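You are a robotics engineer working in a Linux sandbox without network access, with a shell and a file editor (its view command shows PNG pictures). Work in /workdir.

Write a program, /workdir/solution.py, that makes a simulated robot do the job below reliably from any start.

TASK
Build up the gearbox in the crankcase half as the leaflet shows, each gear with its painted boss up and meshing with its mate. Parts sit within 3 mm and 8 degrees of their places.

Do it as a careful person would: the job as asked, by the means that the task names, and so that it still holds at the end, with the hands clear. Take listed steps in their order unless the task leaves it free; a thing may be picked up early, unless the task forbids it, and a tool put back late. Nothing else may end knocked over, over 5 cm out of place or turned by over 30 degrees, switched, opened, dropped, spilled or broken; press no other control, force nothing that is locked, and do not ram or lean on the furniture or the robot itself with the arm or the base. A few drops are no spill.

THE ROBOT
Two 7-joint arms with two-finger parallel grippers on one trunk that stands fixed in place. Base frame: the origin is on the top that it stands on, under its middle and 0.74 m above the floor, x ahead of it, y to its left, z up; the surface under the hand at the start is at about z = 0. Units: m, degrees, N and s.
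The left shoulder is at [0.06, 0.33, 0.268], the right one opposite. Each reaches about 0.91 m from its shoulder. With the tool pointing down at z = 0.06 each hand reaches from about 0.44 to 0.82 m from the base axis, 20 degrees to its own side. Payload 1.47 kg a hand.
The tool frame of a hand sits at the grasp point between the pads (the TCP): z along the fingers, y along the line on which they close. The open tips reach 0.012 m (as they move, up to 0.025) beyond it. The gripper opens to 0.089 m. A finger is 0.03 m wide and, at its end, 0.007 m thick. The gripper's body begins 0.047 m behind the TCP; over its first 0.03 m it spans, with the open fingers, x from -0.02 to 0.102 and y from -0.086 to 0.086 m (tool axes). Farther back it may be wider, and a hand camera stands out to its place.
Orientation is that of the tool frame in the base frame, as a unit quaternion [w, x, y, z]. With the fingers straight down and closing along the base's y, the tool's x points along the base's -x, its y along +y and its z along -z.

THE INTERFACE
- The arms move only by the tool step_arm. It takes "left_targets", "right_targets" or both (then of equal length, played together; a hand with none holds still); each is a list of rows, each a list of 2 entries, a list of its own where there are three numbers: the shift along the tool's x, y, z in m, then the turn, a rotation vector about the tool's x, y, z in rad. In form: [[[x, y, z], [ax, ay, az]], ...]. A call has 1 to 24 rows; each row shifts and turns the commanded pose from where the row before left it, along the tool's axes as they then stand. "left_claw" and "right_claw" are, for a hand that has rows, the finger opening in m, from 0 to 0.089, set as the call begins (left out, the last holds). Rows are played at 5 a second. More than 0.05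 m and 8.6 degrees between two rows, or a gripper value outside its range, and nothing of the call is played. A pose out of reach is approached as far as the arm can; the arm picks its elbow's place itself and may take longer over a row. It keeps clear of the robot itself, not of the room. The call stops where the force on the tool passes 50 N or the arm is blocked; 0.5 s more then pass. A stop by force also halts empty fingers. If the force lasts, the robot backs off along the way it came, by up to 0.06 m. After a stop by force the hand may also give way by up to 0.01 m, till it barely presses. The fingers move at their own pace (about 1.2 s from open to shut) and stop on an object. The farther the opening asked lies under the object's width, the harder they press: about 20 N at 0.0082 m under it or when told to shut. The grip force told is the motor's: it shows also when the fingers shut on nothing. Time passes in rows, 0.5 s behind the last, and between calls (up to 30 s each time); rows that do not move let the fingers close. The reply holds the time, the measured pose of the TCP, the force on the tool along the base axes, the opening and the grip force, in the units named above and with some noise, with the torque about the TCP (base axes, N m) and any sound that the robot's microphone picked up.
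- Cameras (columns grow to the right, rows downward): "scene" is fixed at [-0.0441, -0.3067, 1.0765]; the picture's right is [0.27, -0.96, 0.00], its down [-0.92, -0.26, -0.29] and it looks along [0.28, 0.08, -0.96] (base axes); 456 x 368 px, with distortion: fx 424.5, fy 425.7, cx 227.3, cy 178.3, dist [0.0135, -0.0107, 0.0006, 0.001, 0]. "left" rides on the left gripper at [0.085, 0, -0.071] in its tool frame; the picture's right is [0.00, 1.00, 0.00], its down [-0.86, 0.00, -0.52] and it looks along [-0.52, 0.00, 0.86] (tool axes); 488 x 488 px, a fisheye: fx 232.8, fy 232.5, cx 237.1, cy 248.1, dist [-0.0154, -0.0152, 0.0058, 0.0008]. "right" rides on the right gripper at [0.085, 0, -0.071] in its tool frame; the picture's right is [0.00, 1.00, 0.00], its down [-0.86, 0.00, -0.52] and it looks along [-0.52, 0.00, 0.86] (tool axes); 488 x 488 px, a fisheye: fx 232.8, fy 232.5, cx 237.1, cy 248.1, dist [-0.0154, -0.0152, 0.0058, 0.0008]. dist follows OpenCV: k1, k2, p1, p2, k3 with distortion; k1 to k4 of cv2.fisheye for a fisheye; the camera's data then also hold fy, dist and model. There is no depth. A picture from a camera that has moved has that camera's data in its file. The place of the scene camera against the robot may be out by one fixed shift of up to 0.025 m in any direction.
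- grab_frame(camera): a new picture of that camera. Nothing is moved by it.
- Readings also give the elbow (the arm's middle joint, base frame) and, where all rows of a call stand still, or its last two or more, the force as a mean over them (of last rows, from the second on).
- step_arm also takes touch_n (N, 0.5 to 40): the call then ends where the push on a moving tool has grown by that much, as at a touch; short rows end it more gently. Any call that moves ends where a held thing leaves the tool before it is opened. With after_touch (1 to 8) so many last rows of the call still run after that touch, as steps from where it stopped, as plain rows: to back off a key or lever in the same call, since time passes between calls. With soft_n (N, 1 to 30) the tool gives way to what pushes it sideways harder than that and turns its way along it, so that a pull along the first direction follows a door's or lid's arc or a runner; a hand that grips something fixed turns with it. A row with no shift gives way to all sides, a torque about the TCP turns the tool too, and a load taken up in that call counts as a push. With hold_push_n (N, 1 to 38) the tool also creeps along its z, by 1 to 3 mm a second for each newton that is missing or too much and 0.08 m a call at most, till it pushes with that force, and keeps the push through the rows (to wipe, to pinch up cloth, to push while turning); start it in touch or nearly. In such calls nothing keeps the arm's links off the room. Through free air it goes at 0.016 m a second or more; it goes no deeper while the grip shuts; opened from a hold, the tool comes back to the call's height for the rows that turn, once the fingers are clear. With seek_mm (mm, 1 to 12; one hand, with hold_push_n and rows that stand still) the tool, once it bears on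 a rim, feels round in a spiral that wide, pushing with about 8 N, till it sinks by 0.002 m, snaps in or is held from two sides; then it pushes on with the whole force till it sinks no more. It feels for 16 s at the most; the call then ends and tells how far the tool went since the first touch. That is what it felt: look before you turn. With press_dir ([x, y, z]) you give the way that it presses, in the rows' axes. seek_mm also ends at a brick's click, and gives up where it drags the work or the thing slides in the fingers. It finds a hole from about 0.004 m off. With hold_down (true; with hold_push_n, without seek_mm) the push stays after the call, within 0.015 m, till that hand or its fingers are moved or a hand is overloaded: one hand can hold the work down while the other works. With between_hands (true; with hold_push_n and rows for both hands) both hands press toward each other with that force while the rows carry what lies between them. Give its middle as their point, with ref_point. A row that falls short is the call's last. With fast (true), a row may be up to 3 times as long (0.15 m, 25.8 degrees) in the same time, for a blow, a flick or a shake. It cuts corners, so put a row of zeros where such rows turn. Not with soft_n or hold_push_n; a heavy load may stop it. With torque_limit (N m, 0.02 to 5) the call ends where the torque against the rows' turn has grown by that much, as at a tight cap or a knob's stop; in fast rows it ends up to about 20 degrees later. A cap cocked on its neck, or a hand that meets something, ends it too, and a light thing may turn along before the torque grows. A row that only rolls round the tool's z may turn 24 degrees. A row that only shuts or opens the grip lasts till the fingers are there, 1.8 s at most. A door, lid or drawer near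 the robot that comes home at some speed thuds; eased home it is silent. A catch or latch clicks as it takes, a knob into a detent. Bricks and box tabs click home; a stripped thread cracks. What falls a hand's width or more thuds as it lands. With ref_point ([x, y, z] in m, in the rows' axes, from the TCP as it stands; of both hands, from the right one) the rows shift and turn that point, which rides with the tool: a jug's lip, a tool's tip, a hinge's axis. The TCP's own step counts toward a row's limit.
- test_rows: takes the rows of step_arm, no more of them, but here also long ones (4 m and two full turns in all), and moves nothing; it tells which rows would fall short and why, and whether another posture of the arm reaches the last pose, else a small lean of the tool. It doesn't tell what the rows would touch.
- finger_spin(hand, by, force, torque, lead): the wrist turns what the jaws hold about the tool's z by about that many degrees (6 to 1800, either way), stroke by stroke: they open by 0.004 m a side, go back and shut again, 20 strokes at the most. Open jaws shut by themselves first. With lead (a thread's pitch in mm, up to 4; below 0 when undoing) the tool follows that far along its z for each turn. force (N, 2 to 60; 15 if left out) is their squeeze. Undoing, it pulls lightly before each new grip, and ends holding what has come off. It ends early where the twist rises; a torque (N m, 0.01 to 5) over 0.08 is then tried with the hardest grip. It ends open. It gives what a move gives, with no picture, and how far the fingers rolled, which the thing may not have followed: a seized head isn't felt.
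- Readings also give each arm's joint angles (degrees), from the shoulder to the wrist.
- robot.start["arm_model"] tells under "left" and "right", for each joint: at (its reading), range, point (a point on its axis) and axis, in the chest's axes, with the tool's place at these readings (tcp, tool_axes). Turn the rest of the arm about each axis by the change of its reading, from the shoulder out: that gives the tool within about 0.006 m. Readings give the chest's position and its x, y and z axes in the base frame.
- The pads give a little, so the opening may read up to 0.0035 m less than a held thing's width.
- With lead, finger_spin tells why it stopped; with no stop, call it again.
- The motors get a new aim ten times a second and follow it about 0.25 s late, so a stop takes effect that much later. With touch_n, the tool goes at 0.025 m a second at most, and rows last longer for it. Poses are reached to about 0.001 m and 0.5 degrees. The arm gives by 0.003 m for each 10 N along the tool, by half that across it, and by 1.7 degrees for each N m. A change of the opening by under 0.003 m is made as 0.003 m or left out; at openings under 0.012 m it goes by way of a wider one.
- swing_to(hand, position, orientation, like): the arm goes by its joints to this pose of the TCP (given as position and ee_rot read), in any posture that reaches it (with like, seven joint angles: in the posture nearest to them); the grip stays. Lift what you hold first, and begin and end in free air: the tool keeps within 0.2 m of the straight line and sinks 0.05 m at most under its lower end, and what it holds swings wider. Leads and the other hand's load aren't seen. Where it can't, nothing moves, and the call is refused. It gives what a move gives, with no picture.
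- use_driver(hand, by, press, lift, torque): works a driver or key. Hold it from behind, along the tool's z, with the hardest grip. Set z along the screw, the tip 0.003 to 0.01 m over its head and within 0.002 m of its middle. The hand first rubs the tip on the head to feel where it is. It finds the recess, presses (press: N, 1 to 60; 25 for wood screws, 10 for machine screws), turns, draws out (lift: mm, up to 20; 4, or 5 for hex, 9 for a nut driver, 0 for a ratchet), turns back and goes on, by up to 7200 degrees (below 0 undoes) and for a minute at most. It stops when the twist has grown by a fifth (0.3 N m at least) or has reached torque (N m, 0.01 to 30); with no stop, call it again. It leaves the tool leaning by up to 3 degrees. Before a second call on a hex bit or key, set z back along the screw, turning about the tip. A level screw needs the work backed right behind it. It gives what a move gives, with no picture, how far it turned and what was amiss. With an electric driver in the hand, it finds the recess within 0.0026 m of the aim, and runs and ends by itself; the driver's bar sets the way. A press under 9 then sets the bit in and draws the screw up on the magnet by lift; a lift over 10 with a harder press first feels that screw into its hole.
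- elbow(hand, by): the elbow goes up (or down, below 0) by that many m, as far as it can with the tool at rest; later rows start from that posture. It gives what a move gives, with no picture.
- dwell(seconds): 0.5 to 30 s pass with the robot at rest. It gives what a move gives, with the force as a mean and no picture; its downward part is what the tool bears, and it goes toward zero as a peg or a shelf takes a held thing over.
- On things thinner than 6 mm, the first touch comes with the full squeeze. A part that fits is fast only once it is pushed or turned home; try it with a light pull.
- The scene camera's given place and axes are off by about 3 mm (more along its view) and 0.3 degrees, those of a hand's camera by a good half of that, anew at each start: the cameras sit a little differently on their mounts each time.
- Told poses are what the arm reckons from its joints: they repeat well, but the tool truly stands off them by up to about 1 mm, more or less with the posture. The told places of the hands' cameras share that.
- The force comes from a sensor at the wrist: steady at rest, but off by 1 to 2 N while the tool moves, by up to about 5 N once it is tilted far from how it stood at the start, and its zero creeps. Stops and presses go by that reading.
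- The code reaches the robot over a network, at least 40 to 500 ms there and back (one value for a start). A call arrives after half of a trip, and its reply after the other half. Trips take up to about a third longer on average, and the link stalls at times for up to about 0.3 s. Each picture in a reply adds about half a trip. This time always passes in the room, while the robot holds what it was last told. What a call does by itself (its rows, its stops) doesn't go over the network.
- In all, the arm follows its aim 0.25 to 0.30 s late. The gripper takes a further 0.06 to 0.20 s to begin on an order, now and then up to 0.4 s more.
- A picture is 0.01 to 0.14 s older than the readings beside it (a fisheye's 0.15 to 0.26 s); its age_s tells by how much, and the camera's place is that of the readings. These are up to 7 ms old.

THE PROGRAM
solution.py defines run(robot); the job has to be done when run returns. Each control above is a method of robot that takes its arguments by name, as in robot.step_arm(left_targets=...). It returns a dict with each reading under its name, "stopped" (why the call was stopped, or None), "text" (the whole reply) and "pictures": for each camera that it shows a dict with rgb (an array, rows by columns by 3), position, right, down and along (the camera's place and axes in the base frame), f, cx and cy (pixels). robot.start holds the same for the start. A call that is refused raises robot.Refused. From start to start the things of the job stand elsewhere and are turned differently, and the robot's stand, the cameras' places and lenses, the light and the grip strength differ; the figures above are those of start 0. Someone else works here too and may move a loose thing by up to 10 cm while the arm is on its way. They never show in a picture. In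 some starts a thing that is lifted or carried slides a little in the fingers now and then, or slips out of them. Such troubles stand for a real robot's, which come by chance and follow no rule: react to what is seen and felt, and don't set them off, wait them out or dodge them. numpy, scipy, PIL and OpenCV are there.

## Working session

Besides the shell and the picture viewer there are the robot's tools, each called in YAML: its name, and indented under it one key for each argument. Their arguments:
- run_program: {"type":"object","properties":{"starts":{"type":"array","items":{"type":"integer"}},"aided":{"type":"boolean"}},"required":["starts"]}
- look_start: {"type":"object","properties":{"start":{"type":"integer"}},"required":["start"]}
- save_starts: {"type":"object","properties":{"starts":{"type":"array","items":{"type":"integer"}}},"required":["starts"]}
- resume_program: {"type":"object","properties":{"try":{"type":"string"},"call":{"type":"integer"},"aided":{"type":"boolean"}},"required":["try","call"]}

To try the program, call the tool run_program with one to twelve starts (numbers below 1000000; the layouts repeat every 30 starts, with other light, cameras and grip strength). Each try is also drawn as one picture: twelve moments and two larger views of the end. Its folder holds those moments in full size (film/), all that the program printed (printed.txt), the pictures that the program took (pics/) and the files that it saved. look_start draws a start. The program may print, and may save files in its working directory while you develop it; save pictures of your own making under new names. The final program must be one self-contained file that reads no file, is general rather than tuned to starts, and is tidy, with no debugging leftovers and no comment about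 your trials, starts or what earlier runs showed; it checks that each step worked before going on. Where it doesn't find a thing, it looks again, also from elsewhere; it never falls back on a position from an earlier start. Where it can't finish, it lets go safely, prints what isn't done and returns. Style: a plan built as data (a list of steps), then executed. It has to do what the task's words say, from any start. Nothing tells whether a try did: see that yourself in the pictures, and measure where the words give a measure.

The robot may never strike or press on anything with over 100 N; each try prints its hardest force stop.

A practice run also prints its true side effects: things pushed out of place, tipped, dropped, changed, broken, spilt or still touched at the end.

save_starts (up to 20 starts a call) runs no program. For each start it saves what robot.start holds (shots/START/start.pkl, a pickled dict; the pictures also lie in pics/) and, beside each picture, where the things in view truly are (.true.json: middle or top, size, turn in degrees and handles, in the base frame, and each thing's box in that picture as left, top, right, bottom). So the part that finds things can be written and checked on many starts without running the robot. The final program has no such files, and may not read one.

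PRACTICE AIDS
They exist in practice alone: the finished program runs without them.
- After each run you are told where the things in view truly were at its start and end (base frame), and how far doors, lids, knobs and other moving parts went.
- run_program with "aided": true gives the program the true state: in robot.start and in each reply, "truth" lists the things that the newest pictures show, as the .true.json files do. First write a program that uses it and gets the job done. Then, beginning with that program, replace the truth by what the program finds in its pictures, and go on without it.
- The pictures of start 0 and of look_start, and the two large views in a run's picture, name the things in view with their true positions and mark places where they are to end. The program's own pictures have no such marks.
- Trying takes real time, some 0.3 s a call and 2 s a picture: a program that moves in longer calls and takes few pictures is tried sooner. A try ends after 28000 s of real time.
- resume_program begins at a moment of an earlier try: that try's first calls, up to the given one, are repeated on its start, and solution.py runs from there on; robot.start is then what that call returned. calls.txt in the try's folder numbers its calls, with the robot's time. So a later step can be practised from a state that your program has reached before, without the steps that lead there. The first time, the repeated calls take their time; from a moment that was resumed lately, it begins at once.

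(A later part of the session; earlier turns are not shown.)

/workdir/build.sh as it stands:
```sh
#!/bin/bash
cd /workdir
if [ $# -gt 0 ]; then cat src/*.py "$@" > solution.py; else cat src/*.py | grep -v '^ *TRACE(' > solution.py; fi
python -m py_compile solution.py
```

```bash
cd /workdir && ./build.sh && cmp solution.py old/final_034.py && echo same; wc -l src/*.py; cat src/00_head.py src/05_hand.py src/32_room.py src/40_arm.py
```

```text
same
   134 src/00_head.py
    42 src/05_hand.py
   129 src/10_view.py
    85 src/20_fit.py
   114 src/25_case.py
   150 src/30_shapes.py
   109 src/32_room.py
   117 src/34_sight.py
   278 src/35_find.py
   156 src/40_arm.py
   226 src/50_grips.py
    69 src/60_plan.py
   245 src/70_bench.py
    92 src/75_choice.py
   332 src/80_job.py
  2278 total
"""Builds up the gearbox in the crankcase half, step by step as the leaflet shows.

Lengths are in mm and angles in degrees; places are in the robot's base frame unless said otherwise.
"""
import copy
import itertools
from collections import Counter
from contextlib import suppress
from dataclasses import dataclass, field, replace
from functools import cache, cached_property, partial, reduce

import cv2
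import numpy as np
from scipy import ndimage
from scipy.spatial.transform import Rotation

EAST, NORTH, UP = np.eye(3)


class Setback(Exception):
    """A step went wrong in a way that another attempt may mend. The blame counts against the grip that was tried."""

    def __init__(self, reason, blame=1.0):
        super().__init__(reason)
        self.blame = blame


# ---------------------------------------------------------------- geometry

def vec(*values):
    return np.array(values, float)


def norm(v):
    return np.sqrt(np.einsum("...i,...i", v, v))


def unit(v):
    return v / (norm(v)[..., None] + 1e-12)


def wrap(angle):
    return (angle + 180) % 360 - 180


def azimuth(v):
    return np.degrees(np.arctan2(v[1], v[0]))


def heading(angle):
    return np.stack([np.cos(np.radians(angle)), np.sin(np.radians(angle)), 0 * angle], -1)


def between(a, b):
    return np.degrees(np.arccos(np.clip(a @ b, -1, 1)))


def turn(axis, angle=1.0):
    """The rotation about an axis by an angle, which the axis' length multiplies."""
    return Rotation.from_rotvec(np.radians(angle) * axis).as_matrix()


def turn_of(rotation):
    return Rotation.from_matrix(rotation).as_rotvec(degrees=True)


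def swing(a, b):
    """The least rotation that takes one direction into another."""
    across = np.cross(a, b)
    if norm(across) < 1e-9:
        across = np.cross(a, EAST if abs(a[0]) < 0.9 else NORTH)
    return turn(unit(across), between(a, b))


def box_distance(points, low, high):
    beyond = np.maximum(low - points, points - high)
    return norm(np.maximum(beyond, 0)) + np.minimum(reduce(np.maximum, np.moveaxis(beyond, -1, 0)), 0)


def outline_distance(points, outline):
    """How far points lie outside an outline that runs clockwise, seen from above."""
    flat, sides = points[..., None, :2] - outline, np.roll(outline, -1, 0) - outline
    share = np.clip((flat * sides).sum(-1) / (sides ** 2).sum(-1), 0, 1)
    across = flat - share[..., None] * sides
    nearest = norm(across).argmin(-1)[..., None]
    outward = across[..., 1] * sides[:, 0] - across[..., 0] * sides[:, 1]
    return np.take_along_axis(norm(across) * np.sign(outward), nearest, -1)[..., 0]


def corners_of(low, high):
    return np.array(list(itertools.product(*zip(low, high))))


@dataclass(eq=False)
class Pose:
    """A frame: its origin and its axes as columns."""
    at: np.ndarray
    axes: np.ndarray = field(default_factory=lambda: np.eye(3))

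    @property
    def axis(self):
        return self.axes[:, 2]

    def __call__(self, points):
        return points @ self.axes.T + self.at

    def __mul__(self, other):
        return Pose(self(other.at), self.axes @ other.axes)

    def local(self, points):
        return (points - self.at) @ self.axes

    def inverse(self):
        return Pose(-self.at @ self.axes, self.axes.T)

    def shifted(self, by):
        return Pose(self.at + by, self.axes)

    def turned(self, rotation, about):
        return Pose(about + rotation @ (self.at - about), rotation @ self.axes)

    def along(self, height):
        return self.at + height * self.axis


def upright_tool(at, camera_side):
    """The tool pointing down, with its camera standing out toward an azimuth."""
    return Pose(np.asarray(at, float), turn(UP, camera_side) @ np.diag([1.0, -1.0, -1.0]))


def lean_and_side(axes):
    """Splits a tool's orientation into its lean (a rotation vector) and its camera's azimuth."""
    lean = swing(-UP, axes[:, 2])
    return turn_of(lean), azimuth(lean.T @ axes[:, 0])


# ---------------------------------------------------------------- the gripper's shape

WIDE_OPEN = 89.0
CAMERA_BOXES = 2
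WRIST = 247.0
WRIST_BOX = vec(-45, -45, -WRIST - 50), vec(45, 45, -230)


def tip_reach(opening):
    """How far the finger tips stand beyond the TCP: they swing on links."""
    return np.sqrt(55 ** 2 - (opening / 2 - 9) ** 2) - 29.7


def hand_boxes(opening):
    """The gripper as boxes in the tool's frame: the fingers first, the camera and its bracket last."""
    half, tip = opening / 2, tip_reach(opening)
    finger = [((-15, half, tip - 12), (15, half + 7.5, tip)),
              ((-15, half, tip - 45), (15, half + 13, tip - 12)),
              ((-9, half + 3, tip - 68), (9, half + 35, tip - 42)),
              ((-9, 20, -100), (9, max(64, half + 43), tip - 60))]
    boxes = [box for (x0, y0, z0), (x1, y1, z1) in finger
             for box in (((x0, y0, z0), (x1, y1, z1)), ((x0, -y1, z0), (x1, -y0, z1)))]
    boxes += [((-21, -52, -80), (30, 52, -47)),
              ((-40, -52, -230), (40, 52, -80)),
              ((-60, -15, -127), (-30, 15, -78)),
              ((35, -12, -125), (90, 12, -90)),
              ((70, -14, -104), (108, 14, -62))]
    return np.array(boxes, float)


@cache
def hand_points(opening):
    """Points all over the gripper and the wrist, closer together on the fingers."""
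    points = []
    for low, high in [*hand_boxes(opening), WRIST_BOX]:
        pitch = 5 if high[2] > -30 else 10 if high[2] > -200 else 30
        lines = [np.linspace(a, b, int(np.ceil((b - a) / pitch)) + 1) for a, b in zip(low, high)]
        grid = np.stack(np.meshgrid(*lines), -1).reshape(-1, 3)
        points.append(grid[box_distance(grid, low, high) > -0.1])
    return np.concatenate(points)


# ---------------------------------------------------------------- what stands in the way

MARGIN = 10.0
LEAFLET_SLANT, LEAFLET_TOP, CLUTTER_TOP = 61.5, 275, 90


class Solid:
    """A thing in the room: its frame, the box round it in that frame, and a finer distance if it has one.

    The plain ones are those of the background's tint.
    """

    def __init__(self, pose, low, high, distance=None, plain=False):
        self.pose, self.plain = pose, plain
        self.distance = distance or (lambda points: box_distance(points, low, high))
        corners = pose(corners_of(low, high))
        self.low, self.high = corners.min(0), corners.max(0)

    def as_plain(self):
        solid = copy.copy(self)
        solid.plain = True
        return solid

    def grown(self, by):
        solid = copy.copy(self)
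        solid.low, solid.high, solid.distance = self.low - by, self.high + by, lambda points: self.distance(points) - by
        return solid


def prism(flat_distance, top):
    """The distance from an upright body, given the one from its ground plan."""
    return lambda points: box_distance(np.stack([flat_distance(points), points[:, 2]], 1), vec(-999, 0), vec(0, top))


def post(at, radius, top):
    return Solid(Pose(at * (1, 1, 0)), vec(-radius, -radius, 0), vec(radius, radius, top),
                 prism(lambda points: norm(points[:, :2]) - radius, top))


def fixed_solids(case):
    """The bench, the board with its racks, and the case's floor, wall, bosses and ribs."""
    solids = [Solid(Pose(np.zeros(3)), vec(-2000, -2000, -500), vec(2000, 2000, 0), plain=True)]
    solids += [Solid(case, vec(x0, y0, 0), vec(x1, y1, top), plain=True) for x0, x1, y0, y1, top in WOODEN_BLOCKS]
    solids += [Solid(case, vec(x0, y0, 0), vec(x1, y1, top)) for x0, x1, y0, y1, top in CASE_BLOCKS]
    solids += [post(case(at), radius, at[2]) for at, radius in CASE_POSTS]
    solids += [Solid(case * Pose(a, turn(UP, azimuth(b - a))), vec(0, -1.5, 0), vec(norm(b - a), 1.5, RIB_TOP)) for a, b in RIBS]
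    return solids + [Solid(case, vec(-90, -140, 0), vec(105, 135, RIM_TOP), tub_distance)]


def robot_solids(shoulders):
    """The trunk with its foot and its bracket, and each arm's column with its flange."""
    origin = np.zeros(3)
    return ([post(origin, 22, 1100), post(origin, 51, 85), Solid(Pose(origin), vec(-130, -29, 0), vec(68, 29, 105))]
            + [post(at, *size) for at in shoulders for size in ((68, 15), (56, 330))])


def hand_solid(tool, opening):
    boxes = np.array([*hand_boxes(opening), WRIST_BOX])
    return Solid(tool, boxes[:, 0].min(0), boxes[:, 1].max(0),
                 lambda points: box_distance(points[:, None], boxes[:, 0], boxes[:, 1]).min(1))


def large_thing(case, footprint):
    """What stands on a footprint: behind the case the leaflet, which leans back; elsewhere a bin or the like."""
    points = case.local(footprint)[:, :2]
    rows = np.round(points[:, 1] / 10)
    if points[:, 0].min() > 100 and np.ptp(points[:, 1]) > 300:
        front = np.array([min(points[rows == row], key=lambda point: point[0]) for row in np.unique(rows)[3:-3]])
        skew, foot = np.polyfit(front[:, 1], front[:, 0], 1)
        frame = case * Pose(vec(foot - 2, 0, 0), turn(UP, -np.degrees(np.arctan(skew))))
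        across = frame.local(footprint)
        across = across[across[:, 0] < 40, 1]
        low, high = vec(0, across.min() - 3, 0), vec(300, across.max() + 3, LEAFLET_TOP)
        face = turn(NORTH, -LEAFLET_SLANT) @ UP
        return Solid(frame, low, high, lambda local: np.maximum(box_distance(local, low, high), local @ face))
    outline = cv2.boxPoints(cv2.minAreaRect(points.astype(np.float32))).astype(float)[::-1]
    return Solid(case, np.append(outline.min(0) - 12, 0), np.append(outline.max(0) + 12, CLUTTER_TOP),
                 prism(lambda local: outline_distance(local, outline) - np.minimum(local[:, 2] / 5, 12), CLUTTER_TOP))


def gaps_to(solids, points, margin=MARGIN):
    """How far each set of points stays from each of the solids that are near: sets by solids."""
    columns = np.ascontiguousarray(points.reshape(-1, 3).T)
    low, high = columns.min(1, initial=np.inf) - margin, columns.max(1, initial=-np.inf) + margin
    near = [solid for solid in solids if (solid.low < high).all() and (solid.high > low).all()]
    gaps = np.full((len(near) + 1, len(points)), margin, float)
    for solid, row in zip(near, gaps):
        close = np.flatnonzero(columns[2] < solid.high[2] + margin)
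        for values, least, most in zip(columns, solid.low - margin, solid.high + margin):
            close = close[(values[close] > least) & (values[close] < most)]
        np.minimum.at(row, close // points.shape[1], solid.distance(solid.pose.local(columns.T[close])))
    return gaps.T


def gaps_along(solids, points, poses, margin=MARGIN):
    return gaps_to(solids, np.array([pose(points) for pose in poses], np.float32), margin)


def meets(solids, points, directions, length=150):
    """Which rays run into a solid."""
    rays = points[:, None] + np.arange(2, length, 3.5)[:, None] * unit(directions)[:, None]
    return gaps_to(solids, rays, 0).min(1) < -0.5


def crowding(gaps):
    """A cost that grows as the gaps close, and rules a pose out where one of them is all but shut."""
    return np.where(gaps.min(-1) < 0.7, np.inf, (3 * (1 - gaps / MARGIN) ** 3).sum(-1))


# ---------------------------------------------------------------- arms

STILL = [[0, 0, 0], [0, 0, 0]]
CRUISE = 240


def straight(start, goal, stride=40.0):
    """Poses along a straight line."""
    rotation = turn_of(goal.axes @ start.axes.T)
    count = int(np.ceil(max(norm(goal.at - start.at) / stride, norm(rotation) / 8, 1)))
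    return [Pose(start.at + t * (goal.at - start.at), turn(rotation, t) @ start.axes)
            for t in np.arange(1, count + 1) / count]


def at_height(pose, height):
    return pose.shifted((height - pose.at[2]) * UP)


class Arm:
    """One arm with its gripper and its camera. While it holds a part, it knows of that carry."""

    def __init__(self, robot, side):
        self.robot, self.side = robot, side
        self.sign = 1 if side == "left" else -1
        self.reading = robot.start
        self.shoulder = 1000 * (np.array(robot.start["chest position"]) + robot.start["arm_model"][side]["point"][0])
        self.rest = upright_tool(self.shoulder + (230, self.sign * 200, 62), self.sign * 40)
        self.mount, self.white = np.zeros(9), np.ones(3)
        self.other = self.carry = None

    def read(self, name):
        return np.array(self.reading[f"{self.side}_{name}"], float)

    @property
    def tool(self):
        w, x, y, z = self.read("ee_rot")
        return Pose(1000 * self.read("position"), Rotation.from_quat([x, y, z, w]).as_matrix())

    @property
    def gap(self):
        return 1000 * float(self.read("finger_gap"))

    def pinches(self, width):
        return self.read("finger_force") > 5 and abs(self.gap - width) < 2.5

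    def wrist(self, tool):
        """Where the wrist stands from the shoulder, seen from above."""
        return (tool.along(-WRIST) - self.shoulder) * (1, 1, 0)

    def twist(self, tool):
        """How far the camera stands from the side that faces away from the shoulder: about the last joint's angle."""
        return wrap(lean_and_side(tool.axes)[1] - azimuth(self.wrist(tool)))

    def apart(self, tool):
        """How far the wrist, the camera and the fingers stay from the other arm's shoulder, seen from above."""
        spots = np.array([tool.along(-WRIST), tool(CAMERA_IN_TOOL), tool.at])
        return (norm((spots - self.other.shoulder)[:, :2]) - (60, 25, 65)).min()

    def strain(self, tool):
        """A cost for a pose that grows toward the ends of the arm's reach."""
        reach, lean, apart = norm(self.wrist(tool)), between(tool.axis, -UP), self.apart(tool)
        if not 172 < reach < 705 or lean > 100 or apart < 115:
            return np.inf
        return (self.twist(tool) / 130) ** 4 + (lean / 60) ** 2 + ((reach - 430) / 240) ** 6 + (135 / apart) ** 6

    def sweep(self, start, goal, twist=None):
        """Poses at one height that take the wrist round the shoulder, and keep the last joint in its range."""
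        (lean, side), (goal_lean, _) = lean_and_side(start.axes), lean_and_side(goal.axes)
        near, far = self.wrist(start), self.wrist(goal)
        pan, tilt = wrap(azimuth(far) - azimuth(near)), norm(goal_lean - lean)
        roll = self.twist(goal) - (self.twist(start) if twist is None else twist) + pan
        far = turn(UP, -pan) @ far
        length = np.hypot(norm(far - near), np.radians(pan) * max(norm(near), norm(far))) + np.radians(tilt) * WRIST
        count = int(np.ceil(max(length / 42, (abs(roll) + tilt) / 8, 1)))
        poses = []
        for t in np.arange(1, count + 1) / count:
            axes = turn(lean + t * (goal_lean - lean)) @ upright_tool(near, side + t * roll).axes
            wrist = self.shoulder + turn(UP, t * pan) @ (near + t * (far - near))
            poses.append(at_height(Pose(wrist + WRIST * axes[:, 2], axes), goal.at[2]))
        return poses

    def sweep_on(self, start, goal):
        """A sweep that begins with the last joint as it now stands."""
        twist, joint = self.twist(start), self.sign * self.read("joint angles")[6]
        return self.sweep(start, goal, twist + 360 * round((joint - twist) / 360))

    def rows(self, poses):
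        steps = [a.inverse() * b for a, b in zip([self.tool] + poses, poses)]
        return [[(step.at / 1000).tolist(), np.radians(turn_of(step.axes)).tolist()] for step in steps]

    def reaches(self, poses):
        """Whether the arm would follow a path, from its present posture."""
        try:
            rows = self.rows(poses[::-len(poses) // 24][::-1])
            return f"{self.side} hand would fall short" not in self.robot.test_rows(**{f"{self.side}_targets": rows})
        except self.robot.Refused:
            return False

    def can_visit(self, *stops):
        """Whether the arm would get to some poses in turn, going up, across and down to each."""
        path = [self.tool]
        for stop in stops:
            ends = [at_height(end, max(CRUISE, min(path[-1].at[2], stop.at[2]))) for end in (path[-1], stop)]
            across = (self.sweep if len(path) > 1 else self.sweep_on)(*ends)
            path += [ends[0], *across[::-len(across) * len(stops) // 18][::-1], stop]
        return self.reaches(path[1:])

    def order(self, control, **arguments):
        """Works one of the robot's controls, and tells why it was stopped, if it was."""
        try:
            self.reading = self.other.reading = control(**arguments)
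        except self.robot.Refused as refusal:
            raise Setback(f"the {self.side} arm refused: {refusal}") from refusal
        return self.reading["stopped"]

    def play(self, rows, opening=None, **options):
        if opening is not None:
            options[f"{self.side}_claw"] = float(np.clip(opening, 0, WIDE_OPEN)) / 1000
        for first in range(0, len(rows), 24):
            if stopped := self.order(self.robot.step_arm, **{f"{self.side}_targets": rows[first:first + 24]}, **options):
                return stopped
        return None

    def move(self, goal, stride=40.0, **options):
        return self.play(self.rows(straight(self.tool, goal, stride)), **options)

    def set_fingers(self, opening):
        self.play([STILL] * 3, opening)

    def press(self, force, poses=(), **options):
        """Pushes straight down, standing still or going through some poses."""
        rows = self.rows(list(poses)) or [STILL] * 6
        return self.play(rows, hold_push_n=force, press_dir=(-UP @ self.tool.axes).tolist(), **options)

    def raise_elbow(self):
        """Lifts the elbow: sagged to one side, it drives the shoulder's joints to their ends."""
        self.order(self.robot.elbow, hand=self.side, by=0.3)

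    def unwind(self):
        """Goes by the joints to the rest pose, in an easy posture, setting out from any height that allows it."""
        x, y, z, w = Rotation.from_matrix(self.rest.axes).as_quat().tolist()
        for height in 380, 310, 250:
            self.move(at_height(self.tool, height))
            with suppress(Setback):
                return self.order(self.robot.swing_to, hand=self.side, orientation=[w, x, y, z],
                                  position=(at_height(self.rest, 380).at / 1000).tolist(),
                                  like=[40 * self.sign, -25, 0, 135, 0, 55, 0])
        raise Setback(f"the {self.side} arm finds no way back")

    def view_of(self, reply):
        return View(reply["pictures"][self.side], self.tool, self.gap, self.mount.copy(), self.white)

    def look(self):
        return self.view_of(self.robot.grab_frame(camera=self.side))
```

```bash
cd /workdir && cat src/50_grips.py src/60_plan.py src/70_bench.py
```

```text
# ---------------------------------------------------------------- grips and carries

PLAY, TIGHT_PLAY, FIRM = 9.0, 5.0, 13.0
DETOUR, GRAZING, AWKWARD, TOO_AWKWARD = 3.5, 6, 12, 30
IN_THE_AIR = 190


@dataclass(frozen=True)
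class Grip:
    """A way to pinch a part across a width, with a cost that is the higher the weaker it is.

    The tool is tilted from the part's axis, about the line on which the fingers close, and then rolled. The fingers'
    lower corner lies at a height over the part's foot, and so far short of its axis. From there they may sink on by
    feel. They come open by the play, and are asked to close by the squeeze more than the part lets them.
    """
    width: float
    height: float
    tilt: float = 0
    short: float = 15
    cost: float = 0
    sink: float = 0
    roll: float = 0
    squeeze: float = FIRM
    play: float = PLAY
    frame: Pose = SIDEWAYS

    @property
    def opening(self):
        return self.width + self.play

    @property
    def hold(self):
        """The tool's pose in the part's frame."""
        axes = turn(NORTH, self.tilt) @ np.diag([1.0, -1.0, -1.0])
        at = vec(self.short, 0, self.height) - axes @ vec(15, 0, tip_reach(self.width))
        return self.frame * Pose(at, axes @ turn(UP, self.roll))


SHAFT_GRIPS = [Grip(14.6, 64), Grip(14.6, 74, cost=0.5), Grip(14.6, 85, cost=1.5), Grip(14.6, 66, 22, 12, 1),
               Grip(14.6, 64, 45, 10, 1.5), Grip(14.6, 48, 45, 14.7, 2), Grip(14.6, 43, 90, -6, 1.5),
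               Grip(14.6, 70, 90, -6, 2)]
GRIPS = {
    BEARING: [Grip(34.4, 3.5), Grip(34.4, 3.5, 0, 7, 1), Grip(34.4, 3, 15, 5, 1.5), Grip(34.4, 2.6, 30, 2, 2.5),
              Grip(34.4, 2.4, 45, 0, 3.5), Grip(34.4, 6.8, cost=4), Grip(34.4, -18, 90, -8, 4)],
    MAIN_SHAFT: SHAFT_GRIPS,
    LAY_SHAFT: SHAFT_GRIPS,
    WASHER: [Grip(26.8, -5.5), Grip(26.8, -3.5, cost=2), Grip(26.8, -5, 0, 6, 1.5), Grip(26.8, -5, 20, 5, 1.5),
             Grip(26.8, -2, 30, 0, 3, squeeze=3)]
    + [Grip(26.8, 0.9, tilt, short, cost, 3, squeeze=2, play=TIGHT_PLAY)
       for tilt, short, cost in ((45, 0.9, 3.5), (32, 1, 4), (20, 1.5, 5), (10, 2, 6), (0, 3, 7), (0, 15, 7))],
    DRUM: [Grip(34.2, 48), Grip(34.2, 58, cost=0.5), Grip(34.2, 68, cost=1.5), Grip(34.2, 50, 22, 13, 1),
           Grip(34.2, 43, 45, 7, 1.5), Grip(34.2, 42, 60, 1, 2), Grip(34.2, 25, 90, -12, 1.5),
           Grip(34.2, 48, 90, -12, 2), Grip(34.2, 34, 90, -6, 4)],
    SPINDLE: [Grip(13.8, 54), Grip(13.8, 64, cost=0.5), Grip(13.8, 73, cost=1.5), Grip(13.8, 55, 22, 12, 1),
              Grip(13.8, 54, 45, 10, 1.5), Grip(13.8, 54, 60, 4, 2), Grip(13.8, 54, 90, -10, 2),
              Grip(27.6, 19, 90, -10, 1.5), Grip(27.6, 19, 90, -5, 4), Grip(13.8, 52, 90, -4.5, 4.5)],
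    DOWEL: [Grip(10, 9.8), Grip(10, 12, cost=1.5), Grip(10, 9.8, 0, 6, 1), Grip(10, 9.8, 15, 4, 1.5),
            Grip(10, 9.5, 30, 1, 3), Grip(10, 9.5, 45, 0, 4), Grip(10, 12.5, 90, -4.1, 2, 1.5)],
    STRAINER: [Grip(44, 18), Grip(44, 25, cost=1), Grip(44, 19, 25, 3, 2), Grip(44, 20, 90, -1.6, 2, 2),
               Grip(44, 5, 45, 19.6, 3, 2), Grip(34, 2, 90, -1.6, 2, 2, roll=90)],
}


def gear_grips(shape):
    """By the boss, right down on the face if that is wide enough for the open fingers; or by the teeth."""
    height, sink = (9.3, 0.8) if shape.radius > 18.5 else (9.8, 0)
    across = 2 * shape.radius
    return [Grip(24.4, height, sink=sink), Grip(24.4, height, 0, 6, 1.5, sink), Grip(24.4, height, 20, 2, 3),
            Grip(across, 1.5, 45, 0, 3.5), Grip(across, -11, 90, -8, 3), Grip(across, 9, 180, -15, 2),
            Grip(across, 6, 180, -15, 2.5), Grip(across, 9, 205, -3, 3)]


def grips_of(shape):
    grips = GRIPS.get(shape) or gear_grips(shape)
    grips = grips + [replace(grip, roll=grip.roll + 180) for grip in grips if grip.tilt % 180 or abs(grip.short) != 15]
    return sorted(grips, key=lambda grip: grip.cost)


def improvised_grips(part, solids, draws=80000):
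    """Grips drawn by chance all over a part's waists: the best of those that find room where it lies."""
    shape, found = part.shape, []
    pose, thin = Pose(part.pose.at, shape.facing(part.pose.axes, UP)), shape.height < 3
    for frame, width, low, high in shape.waists:
        tilts, rolls, spins = (CHANCE.choice(values, draws) for values in (range(0, 360, 5), (0, 180), shape.spins))
        inward, deep = np.exp(CHANCE.uniform(np.log(0.5 if thin else 1.5), np.log((15, 10)), (draws, 2))).T
        bites = np.stack([15 + (15 - inward) * CHANCE.choice((-1, 1), draws), 0 * deep, deep], 1)
        spots, tilted = CHANCE.uniform(low, high, (draws, 3)), turn(tilts[:, None] * NORTH) @ np.diag([1.0, -1.0, -1.0])
        corners, spun = spots + np.einsum("nij,nj->ni", tilted, bites), pose.axes @ turn(spins[:, None] * UP)
        at = pose.at + np.einsum("nij,nj->ni", spun, frame(corners - tilted @ vec(15, 0, tip_reach(width))))
        axes = spun @ frame.axes @ tilted @ turn(rolls[:, None] * UP)
        costs = 3 + 5 / np.sqrt(np.minimum(inward, deep)) + norm(frame(spots) - shape.bulk * UP) / 10
        costs += 5 * (shape.teeth > 0 and frame.at[0] > 0)
        totals, kept = costs + 8 * (1 + axes[:, 2, 2]), np.flatnonzero(axes[:, 2, 2] < -0.5)
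        hand = hand_points(width + TIGHT_PLAY)
        tips = np.concatenate([corners_of(*box) for box in hand_boxes(width + TIGHT_PLAY)[:2]])
        for points, rise, most in (tips, 0, draws), (hand[::17], 0, 6000), (hand, 0, 600), (hand, 25, 100):
            kept = kept[np.argsort(totals[kept])[:most]]
            placed = at[kept, None] + points @ axes[kept].transpose(0, 2, 1) + rise * UP
            gaps = gaps_to(solids + [part.solid] * (not rise), placed, 3).min(1)
            totals[kept] -= gaps / 2
            kept = kept[gaps > 0.8]
        found += [(totals[k], Grip(width, corners[k, 2], tilts[k], corners[k, 0], costs[k], 1.5, rolls[k],
                                   2 if thin else FIRM, TIGHT_PLAY, frame)) for k in kept[:12]]
    return [grip for _, grip in sorted(found, key=lambda entry: entry[0])[:20]]


def best_tool(arm, shape, hold, opening, pose, solids, bound):
    """The least awkward way round a part in which the tool can hold it, and its cost, if that is under a bound."""
    pose = Pose(pose.at, shape.facing(pose.axes, UP))
    tools = [pose * hold.turned(turn(UP, spin), np.zeros(3)) for spin in shape.spins]
    costs = np.array([arm.strain(tool) for tool in tools])
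    lifts = [(25, 0), (60, 0)] if pose.at[2] < IN_THE_AIR else []
    for ways in [(0, 0)], [(0, 0), (0, 22), (0, 45), *lifts]:
        tools, costs = [tool for tool, cost in zip(tools, costs) if cost < bound], costs[costs < bound]
        if not tools:
            return None, np.inf
        passed = [tool.shifted(up * UP - back * tool.axis) for tool in tools for up, back in ways]
        gaps = gaps_along(solids, hand_points(opening), passed).reshape(len(tools), len(ways), -1).min(1)
        totals = costs + crowding(gaps)
        costs[totals > totals.min() + 2] = np.inf
    return tools[totals.argmin()], totals.min()


def moved_with(tool, before, after, whole=False):
    """The tool's pose when a part goes from one pose to another; its spin counts only if the whole pose does."""
    rotation = after.axes @ before.axes.T if whole else swing(before.axis, after.axis)
    return tool.turned(rotation, before.at).shifted(after.at - before.at)


@dataclass(eq=False)
class Carry:
    """How a part gets from a source to a target: by which arm, in which grip, and the tool's two poses.

    Once the part is gripped, held is its pose in the tool's frame; borne tells that it has been pushed against its seat.
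    """
    cost: float
    part: Part
    arm: Arm
    grip: Grip
    source: Pose
    pick: Pose
    target: Pose = None
    place: Pose = None
    held: Pose = None
    borne: bool = False

    @property
    def pose(self):
        return self.arm.tool * self.held

    @property
    def pinch(self):
        """The middle of where the pads bear on the part, in the tool's frame."""
        points = self.held(self.part.shape.skin)
        beyond = box_distance(points[:, ::2], vec(-15, -15), vec(15, tip_reach(self.grip.width))) - abs(points[:, 1])
        return points[np.argsort(beyond)[:12]].mean(0) * (1, 0, 1)

    def grasp(self, pose):
        """Notes that the fingers have shut on the part, which squares it up between them."""
        shape = self.part.shape
        self.held = self.arm.tool.inverse() * pose
        across = self.held.axes @ (self.source.axes.T @ self.pick.axes[:, 1])
        if shape.round and abs(self.held.axis[1]) < 0.7:
            across = unit(NORTH - self.held.axis * self.held.axis[1])
        self.held = self.held.turned(swing(across, NORTH), self.pinch)
        middle = shape.height / 2 * UP
        self.held = self.held.shifted((self.grip.hold.local(middle) - self.held(middle)) * NORTH)
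        self.arm.carry = self

    def placing(self, target):
        """The tool's pose, near the planned one, that brings the part as it lies in the fingers to a target."""
        return moved_with(self.place, self.place * self.held, target)

    def divert(self, targets, solids):
        """Aims at the easiest target in reach, for the part as it lies in the fingers. Tells whether there is one."""
        ways = [(*best_tool(self.arm, self.part.shape, self.held.inverse(), self.grip.opening, target, solids, TOO_AWKWARD),
                 target) for target in targets]
        for place, cost, target in sorted(ways, key=lambda way: way[1]):
            if cost < TOO_AWKWARD and self.arm.can_visit(place):
                self.target, self.place = target, place
                return True
        return False

    def check(self):
        if not self.arm.pinches(self.grip.width):
            self.part.lose(self.arm.tool.at)
            self.arm.carry = None
            self.arm.set_fingers(self.grip.opening)
            raise Setback("it slipped out of the fingers", 0.2)


def takings(part, pose, grips, arms, solids):
    """The ways in which some arms can take a part that lies at a pose, as carries that have no target yet."""
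    shape, found = part.shape, []
    sources = [pose] + [pose * Pose(shape.height * UP, turn(EAST, 180))] * bool(shape.reversible)
    for grip, arm, source in itertools.product(grips, arms, sources):
        spent = grip.cost + 2 * part.mishaps[arm, grip]
        pick, cost = best_tool(arm, shape, grip.hold, grip.opening, source, solids, TOO_AWKWARD - spent)
        if spent + cost < TOO_AWKWARD:
            found.append(Carry(spent + cost, part, arm, grip, source, pick))
    return found


def by_cost(carries):
    return sorted(carries, key=lambda carry: carry.cost)


def aimed(takes, targets, solids, bound):
    """Carries aimed at one of some targets, that cost less than a bound and little more than their arm's best."""
    found = []
    for take, target in itertools.product(by_cost(takes), targets):
        left = min([bound] + [carry.cost + 4 for carry in found if carry.arm is take.arm]) - take.cost
        if left > 0:
            place, cost = best_tool(take.arm, take.part.shape, take.grip.hold, take.grip.opening, target, solids, left)
            if cost < left:
                found.append(replace(take, cost=take.cost + cost, target=target, place=place))
    return by_cost(found)


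def headroom(part, others):
    """How near a part would come to some others when it is lifted, but for where it touches them already."""
    solids, skin = [other.solid for other in others], part.shape.skin
    skin = skin[gaps_to(solids, part.pose(skin)[:, None]).min(1) > 1.5]
    return gaps_along(solids, skin, [part.pose.shifted(rise * UP) for rise in range(4, 100, 4)]).min()


# ---------------------------------------------------------------- the plan

@dataclass(frozen=True, eq=False)
class Step:
    """One part to fit: its picture in the leaflet, where its foot ends in the case's frame, and where it enters its seat.

    Some parts go over a shaft. Each is pushed home with a force, in N: in the fingers, or by tamping it afterwards.
    """
    picture: int
    name: str
    shape: Shape
    seat: np.ndarray
    foot: float
    mouth: float
    push: float
    shaft: Shape = None
    tamped: bool = False

    def __str__(self):
        return f"{self.name} (picture {self.picture})"

    def home(self, case):
        return case * Pose(vec(*self.seat[:2], self.foot), turn(UP, 90))

    def handed_in(self, case):
        """Where the fingers let go of the part."""
        return at_height(self.home(case), self.mouth if self.tamped else self.foot)


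SHAFT_TOP = 141
PLAN = [
    Step(2, "main shaft's bearing", BEARING, MAIN_SEAT, 50, 56, 18, tamped=True),
    Step(2, "lay shaft's bearing", BEARING, LAY_SEAT, 50, 56, 18, tamped=True),
    Step(3, "main shaft", MAIN_SHAFT, MAIN_SEAT, 38, 61, 8),
    Step(3, "lay shaft", LAY_SHAFT, LAY_SEAT, 38, 61, 8),
    Step(4, "white lay gear", gear(34, GREY), LAY_SEAT, 63, SHAFT_TOP, 4, LAY_SHAFT),
    Step(5, "red main gear", gear(17, RED), MAIN_SEAT, 79, SHAFT_TOP, 4, MAIN_SHAFT),
    Step(5, "red lay gear", gear(31, RED), LAY_SEAT, 79, SHAFT_TOP, 4, LAY_SHAFT),
    Step(6, "yellow main gear", gear(20, YELLOW), MAIN_SEAT, 95, SHAFT_TOP, 4, MAIN_SHAFT),
    Step(6, "yellow lay gear", gear(28, YELLOW), LAY_SEAT, 95, SHAFT_TOP, 4, LAY_SHAFT),
    Step(7, "blue main gear", gear(26, BLUE), MAIN_SEAT, 111, SHAFT_TOP, 4, MAIN_SHAFT),
    Step(7, "blue lay gear", gear(22, BLUE), LAY_SEAT, 111, SHAFT_TOP, 4, LAY_SHAFT),
    Step(8, "main shaft's thrust washer", WASHER, MAIN_SEAT, 127, SHAFT_TOP, 2, MAIN_SHAFT),
    Step(8, "lay shaft's thrust washer", WASHER, LAY_SEAT, 127, SHAFT_TOP, 2, LAY_SHAFT),
    Step(9, "shift drum", DRUM, DRUM_BOSS, 38, 56, 8),
    Step(9, "kick start spindle", SPINDLE, KICK_BOSS, 38, 56, 8),
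    Step(10, "far dowel", DOWEL, FAR_LUG, 50, 58, 7),
    Step(10, "near dowel", DOWEL, NEAR_LUG, 50, 58, 7),
    Step(10, "oil strainer", STRAINER, SLOT, 36, 50, 7),
]

# Where the board's holders can take a part's foot, in the case's frame.
BERTHS = [(shape, vec(x, y, z)) for shape, x, ys, z in [
    (MAIN_SHAFT, 92, (188, 238), 13), (LAY_SHAFT, 92, (188, 238), 13), (WASHER, -71, (193, 253), 20),
    (STRAINER, -126, (-227,), 12), (DOWEL, -126, (-302, -352), 12)] for y in ys]

# Where each hand looks from, in the case's frame: the TCP and its camera's side. The first four show the case.
SURVEY = {"left": [(-20, -10, 190, -100), (-20, -10, 150, -10), (-10, 15, 190, -10), (-20, -10, 190, 70),
                   (-140, 130, 220, 20), (-60, 300, 220, -100), (60, 200, 220, -90), (75, 300, 220, 0), (20, 320, 220, 90)],
          "right": [(10, -25, 190, 170), (-20, -30, 190, 100), (-20, -30, 150, 10), (-20, -30, 190, -70),
                    (-140, -150, 220, 0), (-50, -280, 220, 100), (60, -290, 220, 0), (0, -310, 220, -90)]}
WORK_AREA = vec(-330, -480, 0), vec(290, 480, 124)
CASE_AREA = vec(-124, -176, 20), vec(140, 172, 168)

# Where a hand holds a part out to the other one, with the part's top toward the taker.
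HANDOVERS = {side: [Pose(vec(320, y, 235), turn(EAST, sign * slant)) for y in (0, -120, 120) for slant in (90, 68, 45)]
             for side, sign in (("left", 1), ("right", -1))}


# ---------------------------------------------------------------- the bench: what is known of it, and moving over it

TALLEST_LOOSE = 120
LOOK_HEIGHT = 215
MOST_PROUD = 25
SEATED = 0.44


class Bench:
    """The room and the parts as far as they are known, and the arms that move among them."""

    def __init__(self, robot):
        self.robot = robot
        self.arms = [Arm(robot, side) for side in ("left", "right")]
        self.arms[1].other, self.arms[0].other = self.arms
        self.parts = [Part(step.shape) for step in PLAN]
        self.body = robot_solids([arm.shoulder for arm in self.arms])
        self.room = self.body
        self.case = None
        self.firsts = {}
        self.doubted = set()

    def solids(self, *but, berth=0.0):
        """The room and the parts but some, with a berth round the loose ones."""
        return self.room + [part.solid.grown(berth) if berth and not part.seated else part.solid
                            for part in self.parts if part.pose and part not in but]

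    def loose(self, shape=None):
        return [part for part in self.parts if part.pose and not part.seated and shape in (None, part.shape)]

    def route(self, arm, goal):
        """Poses that lead up, across as low as is safe, and down to a goal, with room for a load to have slid."""
        start, carry, points = arm.tool, arm.carry, hand_points(round(arm.gap + PLAY))
        if carry:
            load = carry.held(carry.part.shape.halo)
            points = np.concatenate([points, load, load - 15 * UP @ start.axes])
        solids = [solid for solid in self.solids(carry and carry.part) if solid not in self.body]
        solids += [hand_solid(arm.other.tool, arm.other.gap)] if arm.other.carry else []
        floor = TALLEST_LOOSE + 12 if norm((goal.at - start.at)[:2]) > 45 else 0
        for top in np.median([start.at[2], goal.at[2], CRUISE]) + np.arange(0, 300, 15):
            ends = at_height(start, top), at_height(goal, top)
            across = [ends[0]] + arm.sweep_on(*ends)
            passed = [pose for a, b in zip(across, across[1:]) for pose in straight(a, b, 20)]
            if (min(pose(points)[:, 2].min() for pose in passed) > floor
                    and gaps_along(solids, points, passed, 14).min() >= 14):
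                break
        return straight(start, ends[0]) + across[1:] + straight(ends[1], goal)

    def make_way(self, arm):
        """Gets an arm ready to move, and the other one out of its way unless it holds something."""
        other = arm.other
        if not other.carry and norm(other.tool.at - other.rest.at) > 30:
            other.play(other.rows(self.route(other, other.rest)))
        if abs(arm.read("joint angles")[2]) > 30 and between(arm.tool.axis, -UP) < 35:
            arm.raise_elbow()

    def can_reach(self, carry):
        self.make_way(carry.arm)
        return carry.arm.can_visit(carry.pick, carry.place)

    def travel(self, arm, goal, opening=None, leeway=5):
        """Brings a hand to rest at a pose in free air, to within a leeway in mm and in degrees."""
        self.make_way(arm)
        for remedy in None, arm.raise_elbow, arm.unwind:
            if remedy:
                remedy()
            route = self.route(arm, goal)
            if arm.carry and not arm.reaches(route):
                continue
            stopped = arm.play(arm.rows(route) + [STILL] * 2, opening)
            if arm.carry:
                arm.carry.check()
            if stopped:
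                raise Setback(f"the {arm.side} arm was stopped: {stopped}")
            if max(norm(arm.tool.at - goal.at), norm(turn_of(arm.tool.axes.T @ goal.axes))) < leeway:
                return
        raise Setback(f"the {arm.side} arm falls short")

    def stand(self, arm, at, side):
        """The nearest pose to an upright one that the arm takes with ease, clear of all things."""
        out = (at - arm.shoulder) * (1, 1, 0)
        at = at + unit(out) * (np.clip(norm(out), 215, 660) - norm(out))
        tool = upright_tool(at, azimuth(out) + np.clip(wrap(side - azimuth(out)), -150, 150))
        while arm.apart(tool) < 140 and norm(tool.at - arm.shoulder) > 300:
            tool = tool.shifted(-10 * unit(out))
        while gaps_along(self.solids(), hand_points(round(arm.gap)), [tool], 22).min() < 22:
            tool = tool.shifted(0.03 * (self.case.at - tool.at) * (1, 1, 0) + 6 * UP)
        return tool

    def view_from(self, arm, at, side):
        self.travel(arm, self.stand(arm, at, side), leeway=70)
        return arm.look()

    def survey(self):
        """Finds the case, calibrates the hands' cameras on it, and finds the parts."""
        views = [arm.view_of(self.robot.start) for arm in self.arms]
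        for side in (120, 60, 0):
            self.case, score = spot_case(views)
            self.room = self.body + fixed_solids(self.case)
            tours = [self.tour(arm) for arm in self.arms if score > 0.5]
            if tours and all(tours):
                break
            views = [self.view_from(arm, vec(300, arm.sign * 60, 330), -arm.sign * side) for arm in self.arms]
        else:
            raise Setback("the crankcase is nowhere to be seen")
        views = sum(tours, [])
        hull = self.hull(views)
        self.room = self.body + fixed_solids(self.case)
        built = [solid for solid in self.room if not solid.plain]
        self.room += [large_thing(self.case, footprint) for footprint in hull.footprints()
                      if gaps_to(built, footprint.mean(0)[None, None] + 5 * UP).min() > 5]
        self.follow(self.locate(hull, views))

    def tour(self, arm):
        """A hand's views of the case and of its side of the bench; none if the case is not where it seemed."""
        views = [self.survey_view(arm, *stand) for stand in SURVEY[arm.side][:4]]
        arm.mount[6:8] = np.mean([view.tool(CAMERA_IN_TOOL) - view.told.at for view in views], 0)[:2]
        case, mount, agreement = fit_case(self.case, views, arm.mount, (2, 0.25), (8, 6, 5, 3, 2, 1.5, 1.5))
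        TRACE("tour", arm.side, agreement, case.at)
        if agreement < 0.5:
            return []
        self.case, arm.mount = case, mount
        arm.white = arm.white * white_of(case, [replace(view, mount=mount) for view in views])
        views = [replace(view, mount=mount, white=arm.white) for view in views]
        views += [self.survey_view(arm, *stand) for stand in SURVEY[arm.side][4:]]
        self.firsts[arm] = [replace(view) for view in views if view.tool.at[2] > 180]
        return views

    def survey_view(self, arm, x, y, z, side):
        return self.view_from(arm, self.case(vec(x, y, z)), side + azimuth(self.case.axes[:, 0]))

    def hull(self, views, area=WORK_AREA, levels=LEVELS):
        corners = self.case(corners_of(*area))
        return Hull(views, corners.min(0), corners.max(0), levels)

    def locate(self, hull, views, caution=0.0):
        over_case = Solid(self.case, vec(-90, -140, 0), vec(105, 135, 200), rim_distance)
        hull.leave_out([solid for solid in self.room if not solid.plain] + [over_case], 3)
        return locate(self.parts, [hull], views, self.room, fixed_solids(self.case), self.berths(), caution)

    def berths(self):
        return [(shape, self.case * Pose(at, turn(UP, 90))) for shape, at in BERTHS]

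    def follow(self, leads):
        """Looks from all round at a few spots where a part that is still missing may have been seen."""
        spots = []
        for shape, spot in leads:
            if (any(part.shape is shape and not part.pose for part in self.parts) and len(spots) < 4
                    and all(norm(spot - other) > 80 for other in spots)):
                spots.append(spot)
                self.search_round(spot)

    def search_round(self, spot):
        """Looks at a spot from all round for the parts that are sought."""
        arm = min(self.arms, key=lambda arm: abs(norm((spot - arm.shoulder)[:2]) - 400))
        sides = azimuth(spot - arm.shoulder) + vec(-130, -45, 45, 130) + CHANCE.uniform(-15, 15)
        views = [self.view_from(arm, vec(*spot[:2], LOOK_HEIGHT) + 20 * heading(side), side) for side in sides]
        self.review(views, spot)
        x, y, _ = self.case.local(spot)
        self.locate(self.hull(views, (vec(x - 200, y - 200, 0), vec(x + 200, y + 200, TALLEST_LOOSE))), views, 0.2)

    def search_changes(self):
        """Looks for the parts that are sought where the case and the bench no longer look as they did at first."""
        views, changes, sought = [], [], [part for part in self.parts if part.sought]
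        for arm, firsts in self.firsts.items():
            for first in firsts:
                self.travel(arm, first.tool, first.gap, leeway=20)
                views.append(arm.look())
                changes.append(views[-1].against(first, CASE_FLOOR))
        over_case = [view for view in changes if norm((view.tool.at - self.case.at)[:2]) < 80]
        hulls = [self.hull(over_case, CASE_AREA, range(CASE_FLOOR - 12, SHAFT_TOP, 6)),
                 self.hull(changes, levels=range(0, CASE_FLOOR + 1, 6))]
        seats = [(step.shape, step.home(self.case)) for step in PLAN]
        room = [solid.as_plain() for solid in self.room]
        locate(self.parts, hulls, changes, room, fixed_solids(self.case), seats + self.berths(), 0.2)
        for part in sought:
            if part.pose and (sights := sights_of(part.shape, part.pose, views, self.solids(part))):
                part.expect(rate(sights, [part.pose])[0])

    def search_all(self):
        """Looks all over the bench for the parts that are sought, from other places each time."""
        views = [self.survey_view(arm, *(stand + CHANCE.uniform(-1, 1, 4) * (40, 40, 0, 40) + (0, 0, 20, 0)))
                 for arm in self.arms for stand in SURVEY[arm.side][3:]]
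        self.follow(self.locate(self.hull(views), views, 0.2))

    def review(self, views, spot):
        """Tells whether the loose parts near a spot are where they were; those that are not count as lost."""
        gone = []
        for part in set(self.loose()) - self.doubted:
            if norm((part.middle - spot)[:2]) < 160:
                sights = sights_of(part.shape, part.pose, views, self.solids(part))
                if any(sight.share > 0.6 for sight in sights):
                    _, score = jostle(sights, part.pose, (1.5, 1.5, 1, 1, 1, 1), 3)
                    TRACE("review", part, score)
                    if score < part.bar:
                        gone.append(part)
        for part in gone:
            part.refute()
        self.doubted.update(gone)
        return not gone

    def case_in(self, view, arm):
        """The case's pose as a view from close by shows it, which takes in the arm's own error there."""
        case, _, agreement = fit_case(self.case, [view], arm.mount, (0.01, 0.001), (2, 1.5, 1.5))
        return case if agreement > 0.1 and norm(case.at - self.case.at) < 3 else self.case

    def look_at_seat(self, step, part):
        """How far over its seat the pictures put a part, and how well they bear that out; in doubt from three sides."""
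        wanted, solids = Part(step.shape, step.home(self.case)), self.solids(part)
        arm = min(self.arms, key=lambda arm: norm(arm.tool.at - wanted.middle))
        above, skin = vec(*wanted.middle[:2], wanted.solid.high[2] + 60), wanted.pose(step.shape.skin[:60])
        sides = lean_and_side(arm.tool.axes)[1] + vec(0, 70, -70, 140, -140)
        stands = [self.stand(arm, above + 25 * heading(side), side) for side in sides]
        stands.sort(key=lambda tool: meets(solids, skin, tool(CAMERA_IN_TOOL) - skin).mean()
                    + between(tool.axes[:, 0], arm.tool.axes[:, 0]) / 500
                    + 0.4 * (not step.shape.round) * (tool.axes[:, 0] @ wanted.pose.axes[:, 0]) ** 2)
        rises, marks, shares = np.arange(-3, MOST_PROUD), [], []
        for tool in stands[:3]:
            self.travel(arm, tool)
            view = arm.look()
            home = step.home(self.case_in(view, arm))
            sight = Sight(step.shape, home, view, solids)
            poses = [home.shifted(vec(x, y, rise)) for rise in rises for x, y in itertools.product((-0.6, 0, 0.6), repeat=2)]
            marks.append(rate([sight], poses).reshape(len(rises), -1).max(1))
            shares.append(sight.share + 0.01)
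            scores = np.average(marks, 0, shares)
            TRACE("seat", view, step, part, rises, marks[-1], sight.share)
            if scores.max() > SEATED + 0.06 and rises[scores.argmax()] < 4:
                break
        return rises[scores.argmax()], scores.max()

    def free_places(self, part, axes):
        """A few poses on the board, far from all else, in which a part can rest about in an attitude."""
        x0, x1, y0, y1, top = WOODEN_BLOCKS[0]
        spots = self.case(np.stack(np.meshgrid(np.arange(x0 + 50, x1 - 49, 15), np.arange(y0 + 50, y1 - 49, 15),
                                               [top + 4.0]), -1).reshape(-1, 3))
        room = gaps_to([solid for solid in self.solids() if solid.high[2] > top + 1], spots[:, None], 85).min(1)
        merit = room - 0.1 * norm(spots - self.case.at) - 0.05 * norm(spots - part.middle)
        left, places = spots[[k for k in np.argsort(-merit) if room[k] > 0.7 * room.max()]], []
        while len(left) and len(places) < 3:
            places.append(rested(part.shape, Pose(left[0] - axes[:, 2] * (1, 1, 0) * part.shape.height / 2, axes), self.room, top))
            left = left[norm(left - left[0]) > 100]
        return places
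```

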